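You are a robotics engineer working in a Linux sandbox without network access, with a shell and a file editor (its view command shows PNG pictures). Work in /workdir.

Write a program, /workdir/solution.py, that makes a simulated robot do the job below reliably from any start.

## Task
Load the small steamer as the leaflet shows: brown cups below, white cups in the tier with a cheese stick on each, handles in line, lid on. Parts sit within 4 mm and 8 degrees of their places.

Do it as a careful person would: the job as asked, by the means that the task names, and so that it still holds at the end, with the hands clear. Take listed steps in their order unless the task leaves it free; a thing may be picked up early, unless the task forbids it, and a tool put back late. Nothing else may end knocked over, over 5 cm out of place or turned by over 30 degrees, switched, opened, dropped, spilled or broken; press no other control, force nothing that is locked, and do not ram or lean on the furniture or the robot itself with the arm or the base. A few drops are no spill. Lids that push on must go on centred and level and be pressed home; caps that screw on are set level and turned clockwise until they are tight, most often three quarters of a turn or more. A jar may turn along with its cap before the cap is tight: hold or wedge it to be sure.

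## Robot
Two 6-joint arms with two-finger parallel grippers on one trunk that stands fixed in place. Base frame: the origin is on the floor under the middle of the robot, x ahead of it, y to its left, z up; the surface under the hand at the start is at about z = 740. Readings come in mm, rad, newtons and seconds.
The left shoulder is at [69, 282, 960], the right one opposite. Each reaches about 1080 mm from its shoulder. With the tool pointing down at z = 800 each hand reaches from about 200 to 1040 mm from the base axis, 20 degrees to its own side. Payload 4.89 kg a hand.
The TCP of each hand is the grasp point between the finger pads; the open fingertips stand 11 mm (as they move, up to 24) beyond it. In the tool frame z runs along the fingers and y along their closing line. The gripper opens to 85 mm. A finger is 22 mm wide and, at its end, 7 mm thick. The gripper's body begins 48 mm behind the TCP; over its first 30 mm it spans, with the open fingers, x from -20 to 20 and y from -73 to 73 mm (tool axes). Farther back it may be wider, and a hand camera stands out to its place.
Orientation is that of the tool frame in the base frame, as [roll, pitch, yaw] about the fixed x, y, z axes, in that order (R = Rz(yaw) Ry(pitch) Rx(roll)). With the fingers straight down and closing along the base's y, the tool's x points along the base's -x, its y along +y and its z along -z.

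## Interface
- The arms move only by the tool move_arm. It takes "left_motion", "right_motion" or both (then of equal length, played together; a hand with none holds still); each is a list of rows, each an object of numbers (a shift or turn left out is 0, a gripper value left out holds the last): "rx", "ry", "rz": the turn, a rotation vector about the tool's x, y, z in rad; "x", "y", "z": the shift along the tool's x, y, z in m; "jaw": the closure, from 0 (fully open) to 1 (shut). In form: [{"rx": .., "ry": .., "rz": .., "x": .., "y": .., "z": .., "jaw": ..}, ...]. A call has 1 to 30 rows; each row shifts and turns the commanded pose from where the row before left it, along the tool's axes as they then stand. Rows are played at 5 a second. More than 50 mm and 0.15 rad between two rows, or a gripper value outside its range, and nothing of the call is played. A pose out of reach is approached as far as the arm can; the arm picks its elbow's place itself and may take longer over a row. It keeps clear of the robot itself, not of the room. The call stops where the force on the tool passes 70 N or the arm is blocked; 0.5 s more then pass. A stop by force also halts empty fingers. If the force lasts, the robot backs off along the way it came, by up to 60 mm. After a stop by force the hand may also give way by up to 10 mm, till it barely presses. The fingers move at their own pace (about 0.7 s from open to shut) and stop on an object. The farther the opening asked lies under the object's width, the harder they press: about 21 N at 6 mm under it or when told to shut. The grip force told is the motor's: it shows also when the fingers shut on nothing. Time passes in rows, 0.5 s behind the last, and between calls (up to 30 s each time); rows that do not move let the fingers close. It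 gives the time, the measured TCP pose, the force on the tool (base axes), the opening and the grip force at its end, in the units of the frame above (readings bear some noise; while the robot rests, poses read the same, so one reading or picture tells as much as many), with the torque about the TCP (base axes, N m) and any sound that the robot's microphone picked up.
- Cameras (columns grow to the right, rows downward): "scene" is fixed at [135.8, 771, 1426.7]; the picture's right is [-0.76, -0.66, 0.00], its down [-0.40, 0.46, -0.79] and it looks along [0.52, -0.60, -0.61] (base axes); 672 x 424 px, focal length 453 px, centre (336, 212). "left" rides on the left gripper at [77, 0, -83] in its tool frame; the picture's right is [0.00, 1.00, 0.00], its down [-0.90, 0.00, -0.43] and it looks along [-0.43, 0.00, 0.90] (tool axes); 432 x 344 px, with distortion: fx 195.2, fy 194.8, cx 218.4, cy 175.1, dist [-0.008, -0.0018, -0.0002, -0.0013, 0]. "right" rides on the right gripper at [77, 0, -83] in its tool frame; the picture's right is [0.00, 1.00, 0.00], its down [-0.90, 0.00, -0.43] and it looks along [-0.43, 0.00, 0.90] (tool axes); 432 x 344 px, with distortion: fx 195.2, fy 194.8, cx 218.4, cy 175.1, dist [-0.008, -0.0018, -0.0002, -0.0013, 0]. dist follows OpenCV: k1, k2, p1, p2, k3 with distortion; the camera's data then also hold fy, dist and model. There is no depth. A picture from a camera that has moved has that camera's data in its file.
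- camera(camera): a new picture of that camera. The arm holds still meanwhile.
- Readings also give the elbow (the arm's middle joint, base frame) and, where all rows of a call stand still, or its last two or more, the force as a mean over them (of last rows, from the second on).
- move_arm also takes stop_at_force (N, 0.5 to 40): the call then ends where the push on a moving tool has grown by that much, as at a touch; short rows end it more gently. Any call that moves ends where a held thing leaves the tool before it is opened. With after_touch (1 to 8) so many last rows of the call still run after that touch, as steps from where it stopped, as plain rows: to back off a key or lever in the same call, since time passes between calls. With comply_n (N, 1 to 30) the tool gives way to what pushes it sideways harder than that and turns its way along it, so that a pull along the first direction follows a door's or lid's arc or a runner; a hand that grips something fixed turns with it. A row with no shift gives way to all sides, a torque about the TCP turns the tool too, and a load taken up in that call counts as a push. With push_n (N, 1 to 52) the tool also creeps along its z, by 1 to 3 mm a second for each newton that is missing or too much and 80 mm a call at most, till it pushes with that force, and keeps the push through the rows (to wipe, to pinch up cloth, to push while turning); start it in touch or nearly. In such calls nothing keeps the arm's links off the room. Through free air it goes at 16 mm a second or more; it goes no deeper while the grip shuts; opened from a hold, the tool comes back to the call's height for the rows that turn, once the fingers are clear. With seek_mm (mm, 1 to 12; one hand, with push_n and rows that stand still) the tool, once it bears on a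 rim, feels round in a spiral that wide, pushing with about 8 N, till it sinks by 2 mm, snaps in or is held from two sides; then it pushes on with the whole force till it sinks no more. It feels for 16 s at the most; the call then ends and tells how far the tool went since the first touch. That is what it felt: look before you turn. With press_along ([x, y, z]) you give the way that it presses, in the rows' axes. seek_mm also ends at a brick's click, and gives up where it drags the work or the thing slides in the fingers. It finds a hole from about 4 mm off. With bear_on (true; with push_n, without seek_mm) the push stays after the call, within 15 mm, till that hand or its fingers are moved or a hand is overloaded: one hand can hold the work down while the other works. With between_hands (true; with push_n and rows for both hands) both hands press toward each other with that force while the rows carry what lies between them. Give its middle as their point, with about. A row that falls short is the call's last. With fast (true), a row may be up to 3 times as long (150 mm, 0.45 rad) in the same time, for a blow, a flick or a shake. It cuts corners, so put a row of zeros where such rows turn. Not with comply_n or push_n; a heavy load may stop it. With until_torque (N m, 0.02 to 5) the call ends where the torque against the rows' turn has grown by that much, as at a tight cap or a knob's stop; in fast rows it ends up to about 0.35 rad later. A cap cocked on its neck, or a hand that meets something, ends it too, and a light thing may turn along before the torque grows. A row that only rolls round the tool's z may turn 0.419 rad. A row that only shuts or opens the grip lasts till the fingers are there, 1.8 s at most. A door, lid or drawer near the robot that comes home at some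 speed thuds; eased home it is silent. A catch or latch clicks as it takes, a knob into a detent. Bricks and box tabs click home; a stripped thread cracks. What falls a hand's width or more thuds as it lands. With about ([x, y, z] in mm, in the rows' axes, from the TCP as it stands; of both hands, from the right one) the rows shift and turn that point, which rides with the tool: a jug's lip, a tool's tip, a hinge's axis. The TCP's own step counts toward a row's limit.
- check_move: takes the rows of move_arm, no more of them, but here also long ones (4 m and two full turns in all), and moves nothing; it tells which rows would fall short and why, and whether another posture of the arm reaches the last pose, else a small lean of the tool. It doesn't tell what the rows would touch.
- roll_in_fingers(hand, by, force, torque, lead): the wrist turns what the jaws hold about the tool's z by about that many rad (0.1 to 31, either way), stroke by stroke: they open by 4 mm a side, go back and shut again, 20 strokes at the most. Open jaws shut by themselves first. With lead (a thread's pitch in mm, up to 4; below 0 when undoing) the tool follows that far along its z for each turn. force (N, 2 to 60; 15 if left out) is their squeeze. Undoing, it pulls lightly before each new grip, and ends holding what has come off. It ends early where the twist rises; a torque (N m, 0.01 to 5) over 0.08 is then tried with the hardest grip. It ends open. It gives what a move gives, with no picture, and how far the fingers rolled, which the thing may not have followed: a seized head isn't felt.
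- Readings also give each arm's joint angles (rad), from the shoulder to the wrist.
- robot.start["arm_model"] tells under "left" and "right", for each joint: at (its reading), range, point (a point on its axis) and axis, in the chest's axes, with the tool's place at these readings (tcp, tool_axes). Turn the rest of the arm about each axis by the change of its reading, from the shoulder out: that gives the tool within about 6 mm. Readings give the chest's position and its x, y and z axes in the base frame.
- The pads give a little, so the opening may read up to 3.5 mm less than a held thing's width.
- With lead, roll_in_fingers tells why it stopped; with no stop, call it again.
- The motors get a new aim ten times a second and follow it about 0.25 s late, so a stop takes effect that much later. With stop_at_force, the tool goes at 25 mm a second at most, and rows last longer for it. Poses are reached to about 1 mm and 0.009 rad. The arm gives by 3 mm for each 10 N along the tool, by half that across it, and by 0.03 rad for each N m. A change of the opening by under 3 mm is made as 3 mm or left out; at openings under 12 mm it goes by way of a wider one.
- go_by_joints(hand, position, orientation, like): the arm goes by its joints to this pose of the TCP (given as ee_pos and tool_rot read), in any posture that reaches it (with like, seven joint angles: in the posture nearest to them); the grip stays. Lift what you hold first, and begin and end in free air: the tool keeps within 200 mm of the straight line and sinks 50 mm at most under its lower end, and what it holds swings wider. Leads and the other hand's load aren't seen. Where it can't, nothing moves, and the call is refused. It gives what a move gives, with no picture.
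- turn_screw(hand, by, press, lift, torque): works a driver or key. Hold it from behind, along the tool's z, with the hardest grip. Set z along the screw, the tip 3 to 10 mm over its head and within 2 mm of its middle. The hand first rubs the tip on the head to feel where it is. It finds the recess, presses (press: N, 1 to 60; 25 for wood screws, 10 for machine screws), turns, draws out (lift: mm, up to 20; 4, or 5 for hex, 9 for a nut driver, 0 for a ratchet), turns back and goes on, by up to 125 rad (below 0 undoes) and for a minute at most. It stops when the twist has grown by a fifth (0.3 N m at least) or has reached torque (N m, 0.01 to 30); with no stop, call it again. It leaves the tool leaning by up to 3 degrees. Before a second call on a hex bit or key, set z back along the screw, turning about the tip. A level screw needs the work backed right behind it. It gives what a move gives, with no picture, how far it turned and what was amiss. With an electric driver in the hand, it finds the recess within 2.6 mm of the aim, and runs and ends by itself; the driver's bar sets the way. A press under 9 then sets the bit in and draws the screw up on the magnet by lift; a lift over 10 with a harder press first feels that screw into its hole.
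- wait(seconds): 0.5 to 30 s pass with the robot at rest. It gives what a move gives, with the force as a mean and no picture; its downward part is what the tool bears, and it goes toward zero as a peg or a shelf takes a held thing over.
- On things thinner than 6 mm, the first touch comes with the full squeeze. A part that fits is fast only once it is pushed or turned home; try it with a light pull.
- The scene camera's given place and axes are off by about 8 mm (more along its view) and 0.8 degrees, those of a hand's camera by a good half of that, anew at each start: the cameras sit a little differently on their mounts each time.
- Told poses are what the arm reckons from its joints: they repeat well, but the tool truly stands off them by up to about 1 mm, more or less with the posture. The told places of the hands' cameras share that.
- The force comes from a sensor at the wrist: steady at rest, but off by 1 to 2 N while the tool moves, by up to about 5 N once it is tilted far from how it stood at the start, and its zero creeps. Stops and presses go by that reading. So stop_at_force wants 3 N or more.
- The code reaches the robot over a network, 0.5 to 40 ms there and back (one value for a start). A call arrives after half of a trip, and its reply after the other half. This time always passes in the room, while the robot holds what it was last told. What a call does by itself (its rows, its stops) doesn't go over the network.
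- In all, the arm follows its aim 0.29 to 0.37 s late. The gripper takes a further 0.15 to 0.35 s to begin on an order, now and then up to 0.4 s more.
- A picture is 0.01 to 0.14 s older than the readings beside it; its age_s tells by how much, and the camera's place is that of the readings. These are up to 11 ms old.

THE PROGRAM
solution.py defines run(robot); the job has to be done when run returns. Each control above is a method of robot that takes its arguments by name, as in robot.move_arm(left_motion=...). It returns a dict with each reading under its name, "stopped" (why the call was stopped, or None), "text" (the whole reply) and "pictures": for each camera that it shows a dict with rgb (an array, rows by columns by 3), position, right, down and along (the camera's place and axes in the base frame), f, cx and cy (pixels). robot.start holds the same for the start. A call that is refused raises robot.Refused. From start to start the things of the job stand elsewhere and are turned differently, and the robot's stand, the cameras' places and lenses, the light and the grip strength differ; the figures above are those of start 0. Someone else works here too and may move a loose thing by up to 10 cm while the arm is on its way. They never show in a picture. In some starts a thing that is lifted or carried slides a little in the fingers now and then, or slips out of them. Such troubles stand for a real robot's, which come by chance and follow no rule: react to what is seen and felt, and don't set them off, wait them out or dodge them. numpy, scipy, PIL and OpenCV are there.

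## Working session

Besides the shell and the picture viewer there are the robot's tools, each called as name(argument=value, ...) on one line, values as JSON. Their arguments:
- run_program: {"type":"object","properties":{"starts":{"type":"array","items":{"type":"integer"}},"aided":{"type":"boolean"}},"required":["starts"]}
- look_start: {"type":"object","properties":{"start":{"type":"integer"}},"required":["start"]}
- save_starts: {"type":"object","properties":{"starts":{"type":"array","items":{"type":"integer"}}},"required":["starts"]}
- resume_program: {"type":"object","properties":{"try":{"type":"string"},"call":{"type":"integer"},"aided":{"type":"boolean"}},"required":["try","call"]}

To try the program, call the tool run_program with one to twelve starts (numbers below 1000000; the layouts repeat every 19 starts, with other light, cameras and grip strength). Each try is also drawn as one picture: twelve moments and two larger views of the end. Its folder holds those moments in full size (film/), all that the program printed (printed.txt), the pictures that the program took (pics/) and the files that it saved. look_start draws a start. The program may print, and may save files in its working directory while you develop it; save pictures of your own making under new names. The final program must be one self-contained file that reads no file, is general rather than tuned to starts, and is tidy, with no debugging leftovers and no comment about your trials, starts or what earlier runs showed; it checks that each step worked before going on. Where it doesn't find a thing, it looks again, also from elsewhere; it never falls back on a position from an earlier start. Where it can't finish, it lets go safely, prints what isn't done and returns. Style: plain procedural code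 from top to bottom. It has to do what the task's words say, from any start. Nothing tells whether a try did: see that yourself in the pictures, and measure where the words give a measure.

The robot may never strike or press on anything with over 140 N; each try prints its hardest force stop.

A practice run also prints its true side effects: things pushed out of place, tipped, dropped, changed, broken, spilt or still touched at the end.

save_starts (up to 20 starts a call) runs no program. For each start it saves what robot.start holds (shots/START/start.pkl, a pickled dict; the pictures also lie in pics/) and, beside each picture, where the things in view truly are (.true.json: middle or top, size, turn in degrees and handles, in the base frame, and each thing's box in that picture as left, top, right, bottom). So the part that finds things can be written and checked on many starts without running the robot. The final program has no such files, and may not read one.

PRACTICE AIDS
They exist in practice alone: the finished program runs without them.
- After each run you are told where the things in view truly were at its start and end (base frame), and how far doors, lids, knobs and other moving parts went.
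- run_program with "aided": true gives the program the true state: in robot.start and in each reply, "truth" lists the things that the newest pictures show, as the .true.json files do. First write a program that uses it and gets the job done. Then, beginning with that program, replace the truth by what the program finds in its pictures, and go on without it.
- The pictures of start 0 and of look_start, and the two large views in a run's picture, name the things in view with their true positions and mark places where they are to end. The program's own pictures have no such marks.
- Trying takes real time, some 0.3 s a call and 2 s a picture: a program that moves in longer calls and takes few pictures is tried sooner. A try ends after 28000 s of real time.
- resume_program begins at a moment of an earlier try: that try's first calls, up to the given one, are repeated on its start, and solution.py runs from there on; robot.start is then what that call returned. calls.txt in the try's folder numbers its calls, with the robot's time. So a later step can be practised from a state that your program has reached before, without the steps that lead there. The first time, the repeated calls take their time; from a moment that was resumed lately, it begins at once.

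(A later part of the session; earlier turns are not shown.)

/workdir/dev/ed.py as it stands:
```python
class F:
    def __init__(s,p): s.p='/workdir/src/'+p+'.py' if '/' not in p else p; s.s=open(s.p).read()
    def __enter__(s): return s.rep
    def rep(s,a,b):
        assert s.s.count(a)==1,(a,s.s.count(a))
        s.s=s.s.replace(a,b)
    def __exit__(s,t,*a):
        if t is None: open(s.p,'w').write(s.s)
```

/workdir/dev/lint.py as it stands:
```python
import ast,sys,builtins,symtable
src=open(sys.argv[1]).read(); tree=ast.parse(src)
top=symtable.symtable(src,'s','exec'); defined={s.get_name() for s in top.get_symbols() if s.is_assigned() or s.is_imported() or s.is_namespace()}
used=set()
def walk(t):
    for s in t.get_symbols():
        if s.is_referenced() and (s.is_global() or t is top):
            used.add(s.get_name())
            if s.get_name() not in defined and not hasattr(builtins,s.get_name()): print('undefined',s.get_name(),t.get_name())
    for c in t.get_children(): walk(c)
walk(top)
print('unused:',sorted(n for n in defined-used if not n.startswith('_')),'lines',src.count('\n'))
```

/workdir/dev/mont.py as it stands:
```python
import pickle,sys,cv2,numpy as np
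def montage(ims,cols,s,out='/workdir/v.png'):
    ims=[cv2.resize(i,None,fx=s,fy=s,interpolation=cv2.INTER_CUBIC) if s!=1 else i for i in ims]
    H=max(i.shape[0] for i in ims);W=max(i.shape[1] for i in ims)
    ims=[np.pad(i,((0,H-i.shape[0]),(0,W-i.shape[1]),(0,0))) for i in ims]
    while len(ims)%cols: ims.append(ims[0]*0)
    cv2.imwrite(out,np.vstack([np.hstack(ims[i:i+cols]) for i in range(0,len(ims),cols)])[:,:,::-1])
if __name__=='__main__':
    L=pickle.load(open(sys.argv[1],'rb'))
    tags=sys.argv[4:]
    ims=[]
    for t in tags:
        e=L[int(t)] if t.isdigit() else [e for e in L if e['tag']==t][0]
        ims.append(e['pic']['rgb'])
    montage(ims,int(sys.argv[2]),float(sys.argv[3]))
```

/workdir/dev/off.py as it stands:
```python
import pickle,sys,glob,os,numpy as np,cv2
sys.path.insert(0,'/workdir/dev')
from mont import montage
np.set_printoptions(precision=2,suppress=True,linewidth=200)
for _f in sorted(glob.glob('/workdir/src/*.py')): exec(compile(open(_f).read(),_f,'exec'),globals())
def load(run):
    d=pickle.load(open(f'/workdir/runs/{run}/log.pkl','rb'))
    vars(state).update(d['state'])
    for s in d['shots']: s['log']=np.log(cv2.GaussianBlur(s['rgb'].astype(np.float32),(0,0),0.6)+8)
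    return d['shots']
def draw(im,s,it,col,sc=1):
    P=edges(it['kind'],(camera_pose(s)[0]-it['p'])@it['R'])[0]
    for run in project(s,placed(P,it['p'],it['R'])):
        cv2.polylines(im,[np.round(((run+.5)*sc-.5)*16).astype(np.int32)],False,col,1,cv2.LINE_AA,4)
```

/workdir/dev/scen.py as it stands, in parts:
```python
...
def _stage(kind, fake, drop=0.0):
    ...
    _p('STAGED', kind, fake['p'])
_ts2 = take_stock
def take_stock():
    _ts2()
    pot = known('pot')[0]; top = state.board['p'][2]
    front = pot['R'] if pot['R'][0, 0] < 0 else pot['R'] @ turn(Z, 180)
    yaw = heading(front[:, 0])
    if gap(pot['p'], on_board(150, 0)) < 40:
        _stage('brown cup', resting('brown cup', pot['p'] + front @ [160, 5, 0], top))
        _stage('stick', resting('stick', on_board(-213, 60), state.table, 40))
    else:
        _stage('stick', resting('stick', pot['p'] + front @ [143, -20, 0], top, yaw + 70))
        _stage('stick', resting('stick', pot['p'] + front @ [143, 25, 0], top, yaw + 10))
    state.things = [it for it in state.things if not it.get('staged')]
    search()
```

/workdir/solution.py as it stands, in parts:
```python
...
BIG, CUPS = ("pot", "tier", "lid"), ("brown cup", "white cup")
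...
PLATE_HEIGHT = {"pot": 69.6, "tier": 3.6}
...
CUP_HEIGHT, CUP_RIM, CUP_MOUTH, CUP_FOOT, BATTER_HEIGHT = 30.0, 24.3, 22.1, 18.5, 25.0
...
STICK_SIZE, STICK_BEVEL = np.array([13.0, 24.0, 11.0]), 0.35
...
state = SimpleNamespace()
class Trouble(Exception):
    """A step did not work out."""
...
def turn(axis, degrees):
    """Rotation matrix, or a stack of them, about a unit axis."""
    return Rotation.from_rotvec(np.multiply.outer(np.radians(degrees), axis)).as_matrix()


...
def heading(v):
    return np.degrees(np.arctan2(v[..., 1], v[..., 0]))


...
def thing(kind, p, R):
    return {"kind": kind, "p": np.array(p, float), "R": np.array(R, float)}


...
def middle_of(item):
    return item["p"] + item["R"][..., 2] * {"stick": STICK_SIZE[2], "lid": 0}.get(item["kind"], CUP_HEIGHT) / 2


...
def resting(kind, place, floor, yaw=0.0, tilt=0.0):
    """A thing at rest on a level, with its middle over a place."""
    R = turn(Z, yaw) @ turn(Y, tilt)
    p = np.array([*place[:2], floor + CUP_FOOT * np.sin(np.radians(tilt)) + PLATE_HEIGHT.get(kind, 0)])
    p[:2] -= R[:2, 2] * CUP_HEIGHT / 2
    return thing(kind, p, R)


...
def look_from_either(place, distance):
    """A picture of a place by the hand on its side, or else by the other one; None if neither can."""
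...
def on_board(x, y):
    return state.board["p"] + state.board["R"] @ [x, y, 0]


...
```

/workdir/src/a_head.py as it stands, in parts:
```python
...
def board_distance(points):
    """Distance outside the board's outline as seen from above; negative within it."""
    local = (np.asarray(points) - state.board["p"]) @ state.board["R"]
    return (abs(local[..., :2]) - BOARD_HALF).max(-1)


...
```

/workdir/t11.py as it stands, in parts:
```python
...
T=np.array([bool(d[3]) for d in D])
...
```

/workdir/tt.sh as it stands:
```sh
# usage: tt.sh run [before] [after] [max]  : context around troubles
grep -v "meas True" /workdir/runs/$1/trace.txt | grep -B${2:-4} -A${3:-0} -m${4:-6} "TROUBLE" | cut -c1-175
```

```bash
cd /workdir && for r in 023_start22 023_start24; do echo == $r; grep -v "meas True" runs/$r/trace.txt | grep -A2 "STAGE\|STOCK" | cut -c1-150; grep -h "TROUBLE\|STOP\|LOWER\|TEXT\|GONE" runs/$r/trace.txt | cut -c1-150; done; sh tt.sh 023_start22 7 12 1; grep "PICK.*stick" runs/023_start2[24]/trace.txt | cut -c25-130
```

```text
== 023_start22
[ 43 s17 120] STOCK [1, 1, 1, 6, 6, 6] 36.0
[ 43 s17 120] PICK right stick [543.2  33.2 752. ] handicap 0.16 tilt 40 w 13.0
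[ 46 s18 138]   item [ 1.3 -0.9  0. ] stick [544.5  32.3 752. ] [0.85, 1.0] err[ 0.5 -0.7  0.5] yaw-1 tilt 0/0 
--
[ 57 s18 159] STAGED stick [723.7 -44.1 752. ]
[ 57 s18 159] PICK left stick [609.1  71.4 752. ] handicap 1.7 tilt 45 w 24.0
[ 62 s19 172]   item [ 0.5 -2.   0. ] stick [609.6  69.4 752. ] [0.85, 1.0] err[-0.4 -0.6  0.5] yaw+2 tilt 0/0 
--
[ 73 s19 195] STAGED stick [721.1 -89.  752. ]
[ 82 s22 215]   + NEW stick [719.6 -89.7 752. ] [0.86, 1.0] err[-1.4 -0.7  0.5] yaw-2 tilt 0/0
[ 95 s28 258]   + NEW stick [723.7 -43.6 752. ] [0.9, 1.0] err[ 0.7 -0.6  0.5] yaw-2 tilt 0/0
[ 71 s19 190]   STOP row 1 (left hand): the force on the tool cha [709.7, -90.3, 783.1] [0.2, -0.1, 2.5] 24.0
[182 s43 429]   - GONE stick [721.1 -88.9 752. ] [0.85, 0.98] err[0.1 0.1 0.5] yaw-3 tilt 0/0
[274 s60 628]   LOWER 1 calls; over enough 0.0 step 45.0
[275 s60 629]   LOWER 1 calls; over enough 6.5 step 1.0
[276 s60 631] TROUBLE the white cup did not go down into its place
[283 s61 643]   LOWER 2 calls; over enough 2.9 step 1.0
[488 s99 1030]   LOWER 2 calls; over enough 0.0 step 1.0
== 023_start24
[ 46 s18 129] STOCK [1, 1, 1, 6, 6, 6] 34.5
[ 46 s18 129] PICK right stick [484.2  88.9 740. ] handicap 0.16 tilt 40 w 13.0
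[ 49 s19 138]   item [0.3 1.2 0. ] stick [484.5  90.1 740. ] [0.84, 1.0] err[ 0.5 -0.9  0.5] yaw+1 tilt 0/180 
--
[ 60 s19 160] STAGED stick [604.4   7.2 752. ]
[ 60 s19 160] PICK right stick [530.  -43.2 752. ] handicap 1.7 tilt 45 w 24.0
[ 62 s20 162]   item [-0.1  0.2  0. ] stick [529.9 -43.  752. ] [0.71, 1.0] err[-31.1  59.    0.5] yaw-17 tilt 0/0 
--
[ 71 s20 179] STAGED stick [604.9 -37.8 752. ]
[ 78 s23 193]   + NEW stick [603.1 -36.3 752. ] [0.85, 1.0] err[ -0.9 -44.3   0.5] yaw-62 tilt 0/180
[ 78 s23 193]   + NEW stick [603.8   8.4 752. ] [0.83, 1.0] err[-0.2  0.4  0.5] yaw-6 tilt 0/180
[ 69 s20 173]   STOP row 1 (right hand): the force on the tool ch [593.8, -39.5, 783.4] [-2.0, 0.8, 1.6] 23.9
[ 93 s25 230]   LOWER 2 calls; over enough 0.4 step 1.0
[125 s31 291]   - GONE brown cup [521.9 289.1 752. ] [0.89, 0.84] err[-61.1 -57.9   0. ] tilt 0/0
[125 s31 291] TROUBLE the brown cup is not where it was
[202 s46 442]   - GONE stick [ 561.6 -102.3  752. ] [0.87, 1.0] err[ 0.6 -0.3  0.5] yaw+1 tilt 0/0
[327 s69 681]   - GONE stick [602.7 -38.1 752. ] [0.83, 1.0] err[ -1.3 -46.1   0.5] yaw-60 tilt 0/180
[327 s69 681]   - GONE stick [603.5   7.  752. ] [0.79, 0.94] err[-0.5 -1.   0.5] yaw+2 tilt 0/180
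[363 s75 759]   LOWER 2 calls; over enough 0.5 step 0.6
[259 s57 596] PICK right white cup [ 553.6 -219.5  752. ] handicap 0.09 tilt 30 w 48.6
[263 s58 607]   item [0.2 0.4 0. ] white cup [ 553.8 -219.   752. ] [0.57, 1.0] err[-0.2 -0.   0. ] tilt 0/0 
[266 s58 615]   jaw 41.1 -> 48.8 32.4 N z 788.5 F [-0.1, 0.7, 0.8]
[270 s59 622]   load [ 1.6 -0.6 -7.9] [ 1.9 -4.4  0. ] white cup [895.8 -26.4 964.6] [0.56, 0.73] err[-0.6 -1.4  7.6] tilt 5/0
[272 s60 623]   load [-0.  0.  0.] [-0. -0. -0.] white cup [898.2 -24.7 955.9] [0.68, 0.65] err[-0.9 -2.7  7.9] tilt 0/5
[274 s60 628]   LOWER 1 calls; over enough 0.0 step 45.0
[275 s60 629]   LOWER 1 calls; over enough 6.5 step 1.0
[276 s60 631] TROUBLE the white cup did not go down into its place
[276 s60 631] RECOVER
[279 s61 635]   load [-0.9 -0.3  4.2] [0.5 2.1 0. ] white cup [555.4  69.3 833.5] [0.76, 0.92] err[-0.3 -1.2  3.4] tilt 2/5
[283 s61 643]   LOWER 2 calls; over enough 2.9 step 1.0
[284 s61 644]   jaw 54.6 -> 54.8 0.1 N z 789.5 F [0.0, 1.1, 0.4]
[287 s62 646]   item [-0.5  0.4  0. ] white cup [555.1  68.8 752. ] [0.68, 0.9] err[ 0.1 -0.2  0. ] tilt 0/0 
[290 s63 652]   insp lid [ 778.3 -326.7  752. ] 0 err[-0.7  0.3  0.5] tilt 0/0 
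[292 s64 660]   insp tier [863.8 -74.1 870.7] [0, 4, 0] err[-0.2 -1.1  0.1] yaw+0 tilt 0/0 GOAL d[-1.  -1.4 -0. ] yaw-0.3
[292 s64 660] PICK right white cup [ 553.  -446.8  752. ] handicap 0.06 tilt 25 w 48.6
[296 s65 672]   item [0.1 1.  0. ] white cup [ 553.1 -445.9  752. ] [0.57, 1.0] err[0.1 0.1 0. ] tilt 0/0 
[299 s65 681]   jaw 41.1 -> 49.6 32.5 N z 789.4 F [-0.6, 2.2, 0.1]
[303 s66 688]   load [-0. -0.  0.] [0. 0. 0.] white cup [894.5 -21.8 956.1] [0.63, 0.7] err[ 0.4 -0.9  0.1] tilt 0/0
[307 s66 697]   jaw 54.6 -> 54.4 0.1 N z 908.5 F [-0.4, 1.6, -0.5]
xt:[ 43 s17 120] PICK right stick [543.2  33.2 752. ] handicap 0.16 tilt 40 w 13.0
xt:[ 57 s18 159] PICK left stick [609.1  71.4 752. ] handicap 1.7 tilt 45 w 24.0
xt:[364 s77 804] PICK right stick [ 656.5 -183.4  752. ] handicap 0.12 tilt 35 w 13.0
xt:[382 s80 841] PICK right stick [609.5   0.7 752. ] handicap 0.01 tilt 10 w 13.0
xt:[399 s83 869] PICK left stick [611.6 -91.5 752. ] handicap 0.1 tilt 25 w 13.0
xt:[417 s86 901] PICK right stick [664.  -79.3 752. ] handicap 1.56 tilt 20 w 24.0
xt:[435 s89 934] PICK left stick [720.4 -89.2 752. ] handicap 1.76 tilt 40 w 24.0
xt:[453 s92 968] PICK left stick [723.2 -44.1 752. ] handicap 0.26 tilt 40 w 13.0
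xt:[ 46 s18 129] PICK right stick [484.2  88.9 740. ] handicap 0.16 tilt 40 w 13.0
xt:[ 60 s19 160] PICK right stick [530.  -43.2 752. ] handicap 1.7 tilt 45 w 24.0
xt:[330 s70 692] PICK right stick [573.1 102.3 752. ] handicap 0.01 tilt 10 w 13.0
xt:[348 s73 728] PICK left stick [ 524.8 -161.6  752. ] handicap 0.02 tilt 10 w 13.0
xt:[367 s76 763] PICK right stick [572.3  52.7 752. ] handicap 0.06 tilt 20 w 13.0
xt:[385 s79 797] PICK right stick [ 560.8 -102.4  752. ] handicap 0.02 tilt 10 w 13.0
xt:[402 s82 826] PICK right stick [602.5 -37.1 752. ] handicap 1.76 tilt 40 w 24.0
xt:[419 s85 859] PICK left stick [603.6   7.6 752. ] handicap 0.26 tilt 40 w 13.0
```

```bash
cd /workdir && python3 - <<'E'
import sys; sys.path.insert(0,'dev')
from ed import F
with F('a_head') as rep:
    rep('''    return heading(item["R"][:, 0])
''','''    return heading(item["R"][:, 1]) - 90
''')
with F('c_see') as rep:
    rep('''    R = turn(Z, yaw) @ turn(Y, tilt)
    p = np.array([*place[:2], floor + CUP_FOOT * np.sin(np.radians(tilt)) + PLATE_HEIGHT.get(kind, 0)])
    p[:2] -= R[:2, 2] * CUP_HEIGHT / 2
    return thing(kind, p, R)
''','''    half_width = STICK_SIZE[0] / 2 if kind == "stick" else CUP_FOOT
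    height = floor + half_width * np.sin(np.radians(tilt)) + PLATE_HEIGHT.get(kind, 0)
    item = thing(kind, [*place[:2], height], turn(Z, yaw) @ turn(Y, tilt))
    item["p"][:2] += place[:2] - middle_of(item)[:2]
    return item
''')
E
cat > dev/scen.py.head <<'E'
E
rm dev/scen.py.head; python3 - <<'E'
s=open('/workdir/dev/scen.py').read()
i=s.index('_ts2 = take_stock')
s=s[:i]+'''_ts2 = take_stock
def take_stock():
    _ts2()
    top = state.board['p'][2]
    _stage('stick', resting('stick', on_board(-202, 150), top, 90))
    _stage('stick', resting('stick', on_board(-202, 90), top, 0))
    _stage('stick', resting('stick', on_board(-202, 30), top, 45))
    _stage('stick', resting('stick', on_board(-204, -30), top, 20))
    _stage('stick', resting('stick', on_board(-205, -90), top, 110))
    _stage('stick', resting('stick', on_board(-201, -150), top, 170))
    for y in (120, 0, -120):
        for d in (280, 170):
            look_from_either(on_board(-205, y), d)
    look_from_either(on_board(-100, 115), 350); look_from_either(on_board(-100, -115), 350)
    raise Trouble('staged')
'''
open('/workdir/dev/scen.py','w').write(s)
E
cat src/*.py dev/wrap.py dev/scen.py > solution.py && python3 dev/lint.py solution.py
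```

```text
unused: [] lines 1753
```

run_program(starts=[1,10], aided=true)

```text
start 1: the program ran to its end; ended at 308 s after 142 calls; force stops 0; side effects: cheese stick on the floor; picture: runs/024_start1/film.png
truly, at the start (base frame, mm): small steamer pot middle [876.0, 78.0, 814.0], turned -90.0 degrees; small steamer tier middle [879.0, 393.0, 785.0], turned -68.0 degrees; small steamer lid middle [879.0, -227.0, 806.0], turned -90.0 degrees; brown batter cup middle [655.0, 304.0, 767.0], turned -78.0 degrees; white batter cup middle [618.0, -105.0, 767.0], turned 154.0 degrees; cheese stick middle [734.0, 127.0, 757.0], turned -43.0 degrees; brown batter cup middle [623.0, 390.0, 767.0], turned -25.0 degrees; white batter cup middle [651.0, -247.0, 767.0], turned -90.0 degrees; cheese stick middle [734.0, 182.0, 757.0], turned -157.0 degrees; brown batter cup middle [651.0, 483.0, 767.0], turned -90.0 degrees; white batter cup middle [651.0, -327.0, 767.0], turned -90.0 degrees; cheese stick middle [671.0, -46.0, 757.0], turned 160.0 degrees; brown batter cup middle [729.0, 323.0, 767.0], turned -90.0 degrees; white batter cup middle [729.0, -167.0, 767.0], turned -90.0 degrees; cheese stick middle [676.0, 2.0, 757.0], turned -136.0 degrees; brown batter cup middle [729.0, 403.0, 767.0], turned -90.0 degrees
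truly, at the end (base frame, mm): small steamer pot middle [876.0, 78.0, 814.0], turned -90.0 degrees; small steamer tier middle [879.0, 393.0, 785.0], turned -68.0 degrees; small steamer lid middle [879.0, -227.0, 806.0], turned -90.0 degrees; brown batter cup middle [655.0, 304.0, 767.0], turned -78.0 degrees; white batter cup middle [618.0, -105.0, 767.0], turned 154.0 degrees; cheese stick middle [734.0, 127.0, 757.0], turned -43.0 degrees; brown batter cup middle [623.0, 390.0, 767.0], turned -25.0 degrees; white batter cup middle [651.0, -247.0, 767.0], turned -90.0 degrees; cheese stick middle [600.0, -13.0, 751.0], turned -77.0 degrees; brown batter cup middle [651.0, 483.0, 767.0], turned -90.0 degrees; white batter cup middle [651.0, -327.0, 767.0], turned -90.0 degrees; cheese stick middle [598.0, 43.0, 746.0], turned 178.0 degrees; brown batter cup middle [729.0, 323.0, 767.0], turned -90.0 degrees; white batter cup middle [729.0, -167.0, 767.0], turned -90.0 degrees; cheese stick middle [600.0, 173.0, 746.0], turned 3.0 degrees; brown batter cup middle [729.0, 403.0, 767.0], turned -90.0 degrees
Stopped: staged. Not done: brown cup, tier, white cup, stick, lid.
cpu 42.0

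start 10: the program ran to its end; ended at 339 s after 161 calls; force stops 0; side effects: none; picture: runs/024_start10/film.png
truly, at the start (base frame, mm): small steamer pot middle [926.0, 78.0, 814.0], turned -90.0 degrees; small steamer tier middle [929.0, 393.0, 785.0], turned -68.0 degrees; small steamer lid middle [929.0, -227.0, 806.0], turned -90.0 degrees; brown batter cup middle [693.0, 292.0, 767.0], turned 153.0 degrees; white batter cup middle [701.0, -167.0, 767.0], turned -90.0 degrees; cheese stick middle [713.0, 162.0, 757.0], turned 123.0 degrees; brown batter cup middle [701.0, 403.0, 767.0], turned -90.0 degrees; white batter cup middle [701.0, -247.0, 767.0], turned -90.0 degrees; cheese stick middle [771.0, 166.0, 757.0], turned 169.0 degrees; brown batter cup middle [701.0, 483.0, 767.0], turned -90.0 degrees; white batter cup middle [706.0, -351.0, 767.0], turned -33.0 degrees; cheese stick middle [667.0, -16.0, 757.0], turned 69.0 degrees; brown batter cup middle [779.0, 323.0, 767.0], turned -90.0 degrees; white batter cup middle [779.0, -167.0, 767.0], turned -90.0 degrees; cheese stick middle [781.0, 75.0, 757.0], turned 84.0 degrees; brown batter cup middle [779.0, 403.0, 767.0], turned -90.0 degrees
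truly, at the end (base frame, mm): small steamer pot middle [926.0, 78.0, 814.0], turned -90.0 degrees; small steamer tier middle [929.0, 393.0, 785.0], turned -68.0 degrees; small steamer lid middle [929.0, -227.0, 806.0], turned -90.0 degrees; brown batter cup middle [693.0, 292.0, 767.0], turned 153.0 degrees; white batter cup middle [701.0, -167.0, 767.0], turned -90.0 degrees; cheese stick middle [645.0, 231.0, 752.0], turned 90.0 degrees; brown batter cup middle [701.0, 403.0, 767.0], turned -90.0 degrees; white batter cup middle [701.0, -247.0, 767.0], turned -90.0 degrees; cheese stick middle [651.0, -11.0, 752.0], turned -80.0 degrees; brown batter cup middle [701.0, 483.0, 767.0], turned -90.0 degrees; white batter cup middle [706.0, -351.0, 767.0], turned -33.0 degrees; cheese stick middle [646.0, 172.0, 746.0], turned 13.0 degrees; brown batter cup middle [779.0, 323.0, 767.0], turned -90.0 degrees; white batter cup middle [779.0, -167.0, 767.0], turned -90.0 degrees; cheese stick middle [651.0, -72.0, 746.0], turned -150.0 degrees; brown batter cup middle [779.0, 403.0, 767.0], turned -90.0 degrees
Stopped: staged. Not done: brown cup, tier, white cup, stick, lid.
cpu 41.2
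```

```bash
cd /workdir && cat > t47.py <<'E'
exec(open('/workdir/dev/off.py').read())
ims=[]
for run in sys.argv[1:]:
    S=load(run); T={}
    for s in S[-8:]:
        for t in s['truth']:
            if 'stick' in t['name']: T[tuple(t['centre'])]=t
    print(run,state.board['p'])
    for t in T.values(): print('  ',t['centre'],t['yaw'],t['tilt'],board_distance(np.array(t['centre'])).round(1))
    ims+=[s['rgb'][20:260,40:400].copy() for s in S[-8:-2][1::2]]
montage(ims,3,1.5)
E
rm -f v.png; python3 t47.py 024_start1 024_start10; grep -h "STAGE\|STOP\|TROUBLE" runs/024_start1/trace.txt | cut -c1-140
```

```text
024_start1 [810.72  77.88 752.  ]
   [734.0, 127.0, 757.0] -43.0 0 -121.8
   [600.0, -13.0, 751.0] -77.0 36 12.2
   [598.0, 43.0, 746.0] 178.0 90 14.2
   [600.0, 173.0, 746.0] 3.0 90 12.2
024_start10 [860.54  80.52 752.  ]
   [645.0, 231.0, 752.0] 90.0 90 17.0
   [651.0, -11.0, 752.0] -80.0 39 11.0
   [646.0, 172.0, 746.0] 13.0 90 16.0
   [651.0, -72.0, 746.0] -150.0 90 11.0
[ 54 s18 152]   STOP row 2 (left hand): the force on the tool cha [609.5, 227.9, 780.2] [0.1, 0.1, -0.2] 12.9
[ 56 s18 158] STAGED stick [608.7 227.9 752. ]
[ 72 s19 186] STAGED stick [608.7 167.9 752. ]
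[ 83 s20 202]   STOP row 2 (right hand): the force on the tool ch [610.0, 107.4, 781.2] [-1.5, 0.6, 0.9] 12.9
[ 85 s20 208] STAGED stick [608.7 107.9 752. ]
[ 98 s21 227]   STOP row 2 (right hand): the force on the tool ch [607.4, 47.3, 779.2] [-0.9, -0.4, 0.1] 13.2
[100 s21 233] STAGED stick [606.7  47.9 752. ]
[114 s22 258]   STOP row 2 (left hand): the force on the tool cha [605.3, -12.6, 780.1] [1.0, 0.6, 1.1] 12.9
[116 s22 264] STAGED stick [605.7 -12.1 752. ]
[116 s22 264] STAGE impossible stick
[140 s30 302] TROUBLE staged
```

View /workdir/v.png

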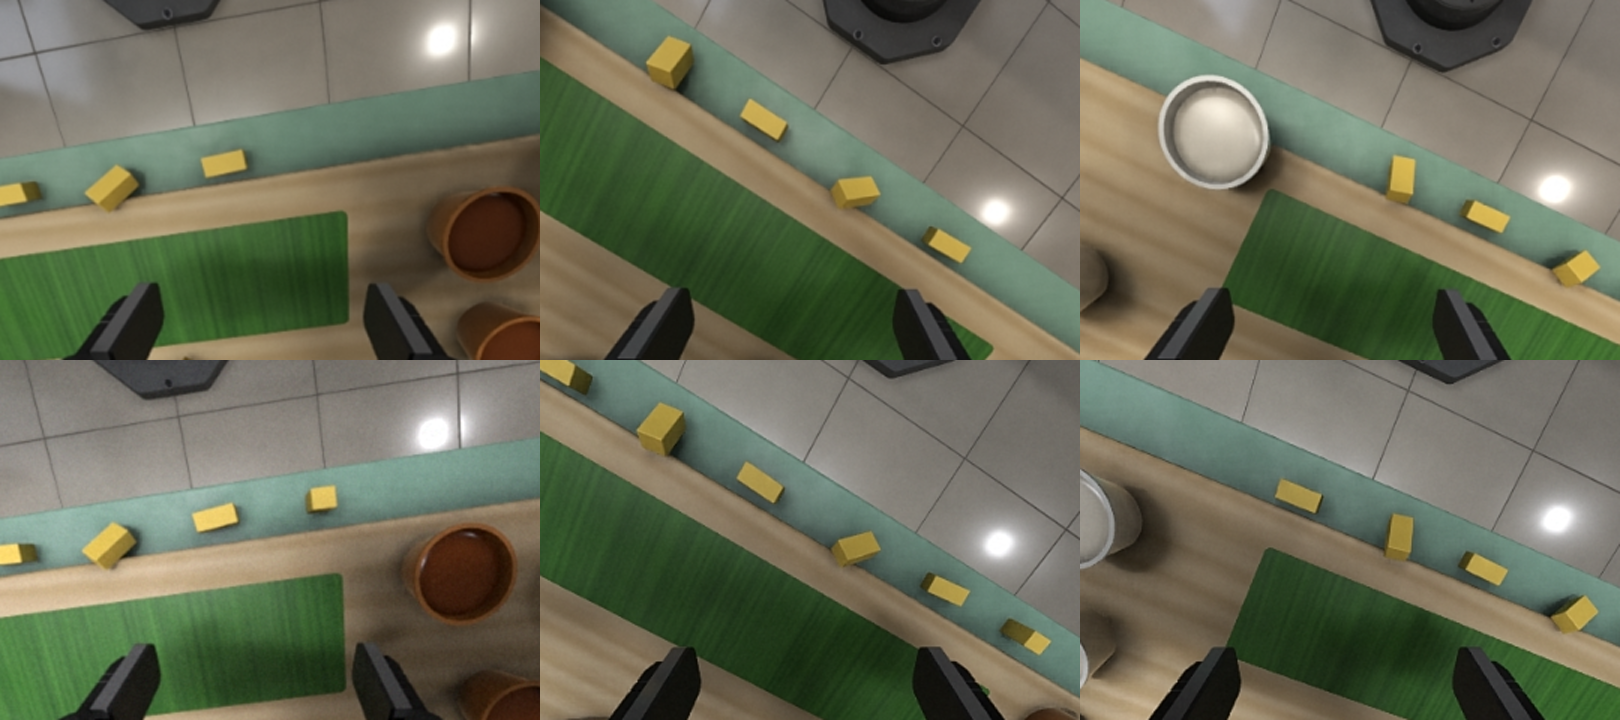

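```bash
cd /workdir && python3 - <<'E'
s=open('/workdir/dev/scen.py').read()
i=s.index('_ts2 = take_stock')
s=s[:i]+'''_ts2 = take_stock
def take_stock():
    _ts2()
    top = state.board['p'][2]
    for n, y in enumerate((200, 120, 40, -40, -120, -200)):
        _stage(CUPS[y < 0], resting(CUPS[y < 0], on_board(-200 - n % 3 * 1.5, y), top))
    for y in (160, 0, -160):
        for d in (280, 190):
            look_from_either(on_board(-205, y), d)
    look_from_either(on_board(-100, 115), 350); look_from_either(on_board(-100, -115), 350)
    raise Trouble('staged')
'''
open('/workdir/dev/scen.py','w').write(s)
E
cat src/*.py dev/wrap.py dev/scen.py > solution.py && python3 dev/lint.py solution.py; sed -i "s/if 'stick' in t\['name'\]:/if os.environ.get('K','stick') in t['name'] and board_distance(np.array(t['centre']))>-5:/" t47.py
```

```text
unused: [] lines 1749
```

run_program(starts=[2,15], aided=true)

```text
start 2: the program ran to its end; ended at 345 s after 158 calls; force stops 0; side effects: white cup on the floor; picture: runs/025_start2/film.png
truly, at the start (base frame, mm): small steamer pot middle [873.0, -62.0, 814.0], turned -91.0 degrees; small steamer tier middle [879.0, 252.0, 785.0], turned -69.0 degrees; small steamer lid middle [873.0, -368.0, 806.0], turned -91.0 degrees; brown batter cup middle [650.0, 185.0, 767.0], turned -91.0 degrees; white batter cup middle [633.0, -346.0, 767.0], turned 83.0 degrees; cheese stick middle [665.0, -8.0, 757.0], turned -99.0 degrees; brown batter cup middle [651.0, 265.0, 767.0], turned -91.0 degrees; white batter cup middle [649.0, -231.0, 767.0], turned -7.0 degrees; cheese stick middle [669.0, 125.0, 757.0], turned -15.0 degrees; brown batter cup middle [651.0, 345.0, 767.0], turned -91.0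 degrees; white batter cup middle [616.0, -477.0, 767.0], turned -145.0 degrees; cheese stick middle [627.0, -24.0, 757.0], turned 148.0 degrees; brown batter cup middle [728.0, 184.0, 767.0], turned -91.0 degrees; white batter cup middle [724.0, -306.0, 767.0], turned -91.0 degrees; cheese stick middle [681.0, -52.0, 757.0], turned 19.0 degrees; brown batter cup middle [729.0, 264.0, 767.0], turned -91.0 degrees
truly, at the end (base frame, mm): small steamer pot middle [873.0, -62.0, 814.0], turned -91.0 degrees; small steamer tier middle [879.0, 252.0, 785.0], turned -69.0 degrees; small steamer lid middle [873.0, -368.0, 806.0], turned -91.0 degrees; brown batter cup middle [650.0, 185.0, 767.0], turned -91.0 degrees; white batter cup middle [594.0, -178.0, 762.0], turned 85.0 degrees; cheese stick middle [665.0, -8.0, 757.0], turned -99.0 degrees; brown batter cup middle [651.0, 265.0, 767.0], turned -91.0 degrees; white batter cup middle [594.0, -259.0, 762.0], turned -3.0 degrees; cheese stick middle [669.0, 125.0, 757.0], turned -15.0 degrees; brown batter cup middle [596.0, 63.0, 762.0], turned -141.0 degrees; white batter cup middle [370.0, -81.0, 15.0], turned -167.0 degrees; cheese stick middle [629.0, -26.0, 757.0], turned 151.0 degrees; brown batter cup middle [598.0, 138.0, 762.0], turned -99.0 degrees; white batter cup middle [724.0, -306.0, 767.0], turned -91.0 degrees; cheese stick middle [681.0, -52.0, 757.0], turned 19.0 degrees; brown batter cup middle [729.0, 264.0, 767.0], turned -91.0 degrees
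Stopped: staged. Not done: brown cup, tier, white cup, stick, lid.
cpu 44.3

start 15: the program ran to its end; ended at 351 s after 162 calls; force stops 0; side effects: brown cup on the floor; picture: runs/025_start15/film.png
truly, at the start (base frame, mm): small steamer pot middle [876.0, 128.0, 814.0], turned -90.0 degrees; small steamer tier middle [879.0, 443.0, 785.0], turned -68.0 degrees; small steamer lid middle [879.0, -177.0, 806.0], turned -90.0 degrees; brown batter cup middle [651.0, 373.0, 767.0], turned -90.0 degrees; white batter cup middle [634.0, -129.0, 767.0], turned 78.0 degrees; cheese stick middle [661.0, 169.0, 757.0], turned 67.0 degrees; brown batter cup middle [651.0, 453.0, 767.0], turned -90.0 degrees; white batter cup middle [651.0, -197.0, 767.0], turned -90.0 degrees; cheese stick middle [664.0, 305.0, 757.0], turned -87.0 degrees; brown batter cup middle [613.0, 557.0, 767.0], turned 127.0 degrees; white batter cup middle [651.0, -277.0, 767.0], turned -90.0 degrees; cheese stick middle [725.0, 38.0, 757.0], turned 129.0 degrees; brown batter cup middle [729.0, 373.0, 767.0], turned -90.0 degrees; white batter cup middle [651.0, 82.0, 767.0], turned -160.0 degrees; cheese stick middle [647.0, -4.0, 757.0], turned 174.0 degrees; brown batter cup middle [729.0, 453.0, 767.0], turned -90.0 degrees
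truly, at the end (base frame, mm): small steamer pot middle [876.0, 128.0, 814.0], turned -90.0 degrees; small steamer tier middle [879.0, 443.0, 785.0], turned -68.0 degrees; small steamer lid middle [879.0, -177.0, 806.0], turned -90.0 degrees; brown batter cup middle [651.0, 373.0, 767.0], turned -90.0 degrees; white batter cup middle [634.0, -129.0, 767.0], turned 77.0 degrees; cheese stick middle [661.0, 169.0, 757.0], turned 67.0 degrees; brown batter cup middle [599.0, 165.0, 762.0], turned -98.0 degrees; white batter cup middle [651.0, -197.0, 767.0], turned -90.0 degrees; cheese stick middle [664.0, 305.0, 757.0], turned -88.0 degrees; brown batter cup middle [600.0, 326.0, 762.0], turned 117.0 degrees; white batter cup middle [584.0, 8.0, 761.0], turned -90.0 degrees; cheese stick middle [725.0, 38.0, 757.0], turned 129.0 degrees; white batter cup middle [582.0, 85.0, 761.0], turned -126.0 degrees; cheese stick middle [647.0, -4.0, 757.0], turned 174.0 degrees; brown batter cup middle [729.0, 453.0, 767.0], turned -90.0 degrees; white batter cup middle [729.0, -197.0, 767.0], turned -90.0 degrees
Stopped: staged. Not done: brown cup, tier, white cup, stick, lid.
cpu 42.3
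```

```bash
cd /workdir && rm -f v.png; K=cup python3 t47.py 025_start2 025_start15; grep -h "STAGE\|TROUBLE" runs/025_*/trace.txt | cut -c1-140
```

```text
025_start2 [805.7  -60.35 752.  ]
   [594.0, -178.0, 762.0] 85.0 32 12.2
   [594.0, -259.0, 762.0] -3.0 31 11.5
   [596.0, 63.0, 762.0] -141.0 31 12.3
   [370.0, -81.0, 15.0] -167.0 0 237.0
   [598.0, 138.0, 762.0] -99.0 34 10.9
025_start15 [809.81 127.55 752.  ]
   [599.0, 165.0, 762.0] -98.0 33 12.3
   [600.0, 326.0, 762.0] 117.0 35 11.3
   [584.0, 8.0, 761.0] -90.0 80 27.3
   [446.0, 257.0, 15.0] -113.0 0 165.3
   [582.0, 85.0, 761.0] -126.0 81 29.3
[ 60 s18 161] STAGED brown cup [609.8 327.5 752. ]
[ 76 s19 188] STAGED brown cup [608.3 247.5 752. ]
[ 91 s20 216] STAGED brown cup [606.8 167.5 752. ]
[105 s21 247] STAGED white cup [609.8  87.5 752. ]
[121 s22 276] STAGED white cup [608.3   7.5 752. ]
[136 s23 304] STAGED white cup [606.8 -72.5 752. ]
[160 s31 344] TROUBLE staged
[ 58 s18 163] STAGED brown cup [607.5 141.4 752. ]
[ 73 s19 189] STAGED brown cup [605.3  61.4 752. ]
[ 88 s20 217] STAGED brown cup [603.1 -18.6 752. ]
[104 s21 248] STAGED white cup [605.4 -98.6 752. ]
[119 s22 276] STAGED white cup [ 603.2 -178.6  752. ]
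[132 s23 299] STAGED white cup [ 601.  -258.6  752. ]
[156 s31 340] TROUBLE staged
```

View /workdir/v.png

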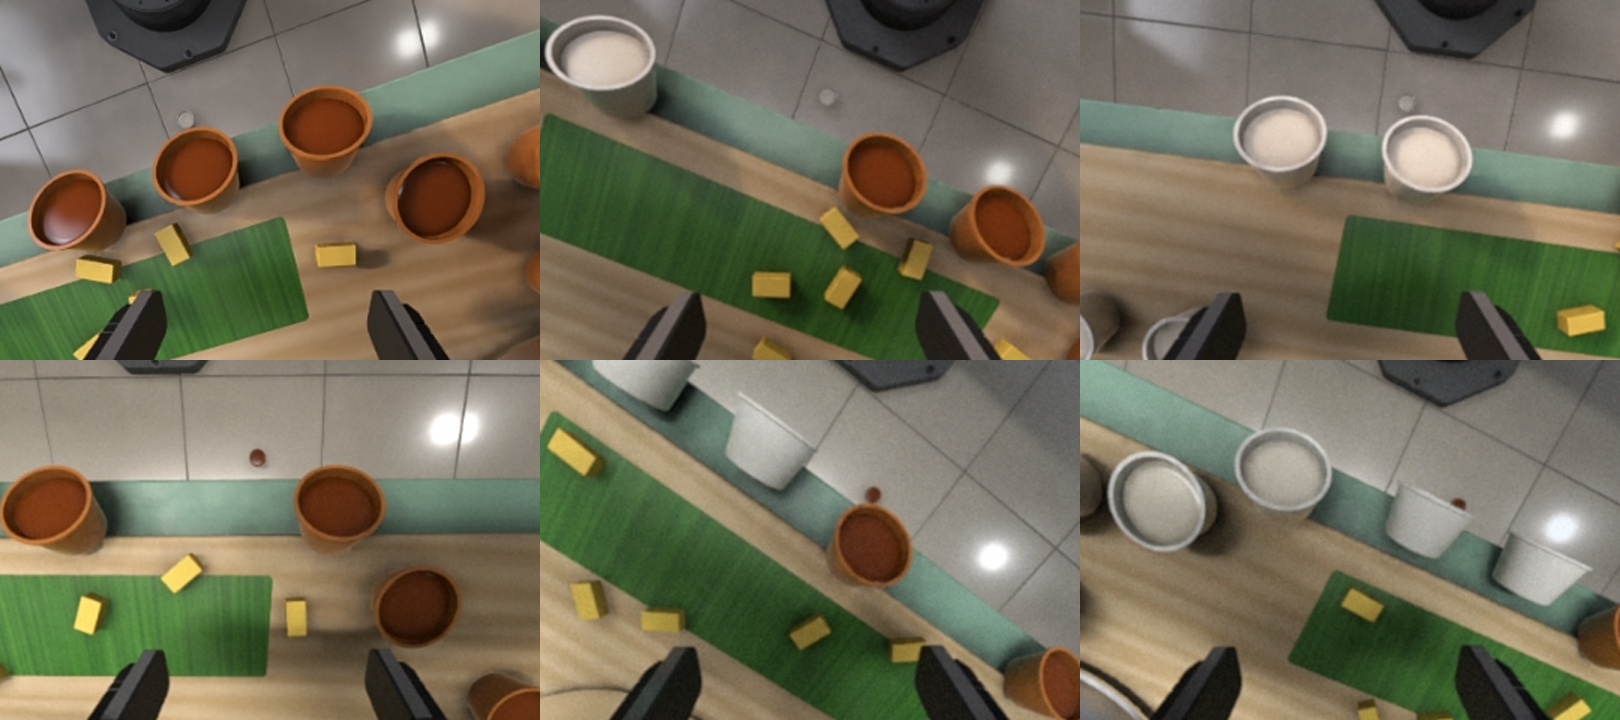

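```bash
cd /workdir && python3 - <<'E'
import json,glob
for n in range(19):
    seen=set()
    for f in glob.glob(f'/workdir/shots/{n}/pics/*.true.json'):
        d=json.load(open(f)); T=d if isinstance(d,list) else next(v for v in d.values() if isinstance(v,list))
        for t in T:
            if t.get('tilt',0)>2 and ('cup' in t['name'] or 'stick' in t['name']): seen.add((t['name'],tuple(t.get('centre',())),t['tilt']))
    if seen: print(n,seen)
E
for r in 022_start27 018_start8; do grep "white cup" runs/$r/trace.txt | grep "tilt [0-9]*/[1-9][0-9]\|tilt [1-9][0-9]/" | cut -c1-170; done
```

```text
5 {('cheese stick', (484.0, 91.0, 745.0), 180)}
6 {('white batter cup', (581.0, -346.0, 761.0), 81)}
[284 s62 616]   item [-1.  -0.2  0. ] white cup [ 500.5 -167.4  758.3] [0.58, 1.0] err[-289.7 -187.7 -125.4] tilt 81/0 
[266 s58 544]   item [-0.5 -0.9  0. ] white cup [ 501.1 -168.   758.3] [0.58, 1.0] err[-290.1 -190.3 -125.4] tilt 81/0 
```

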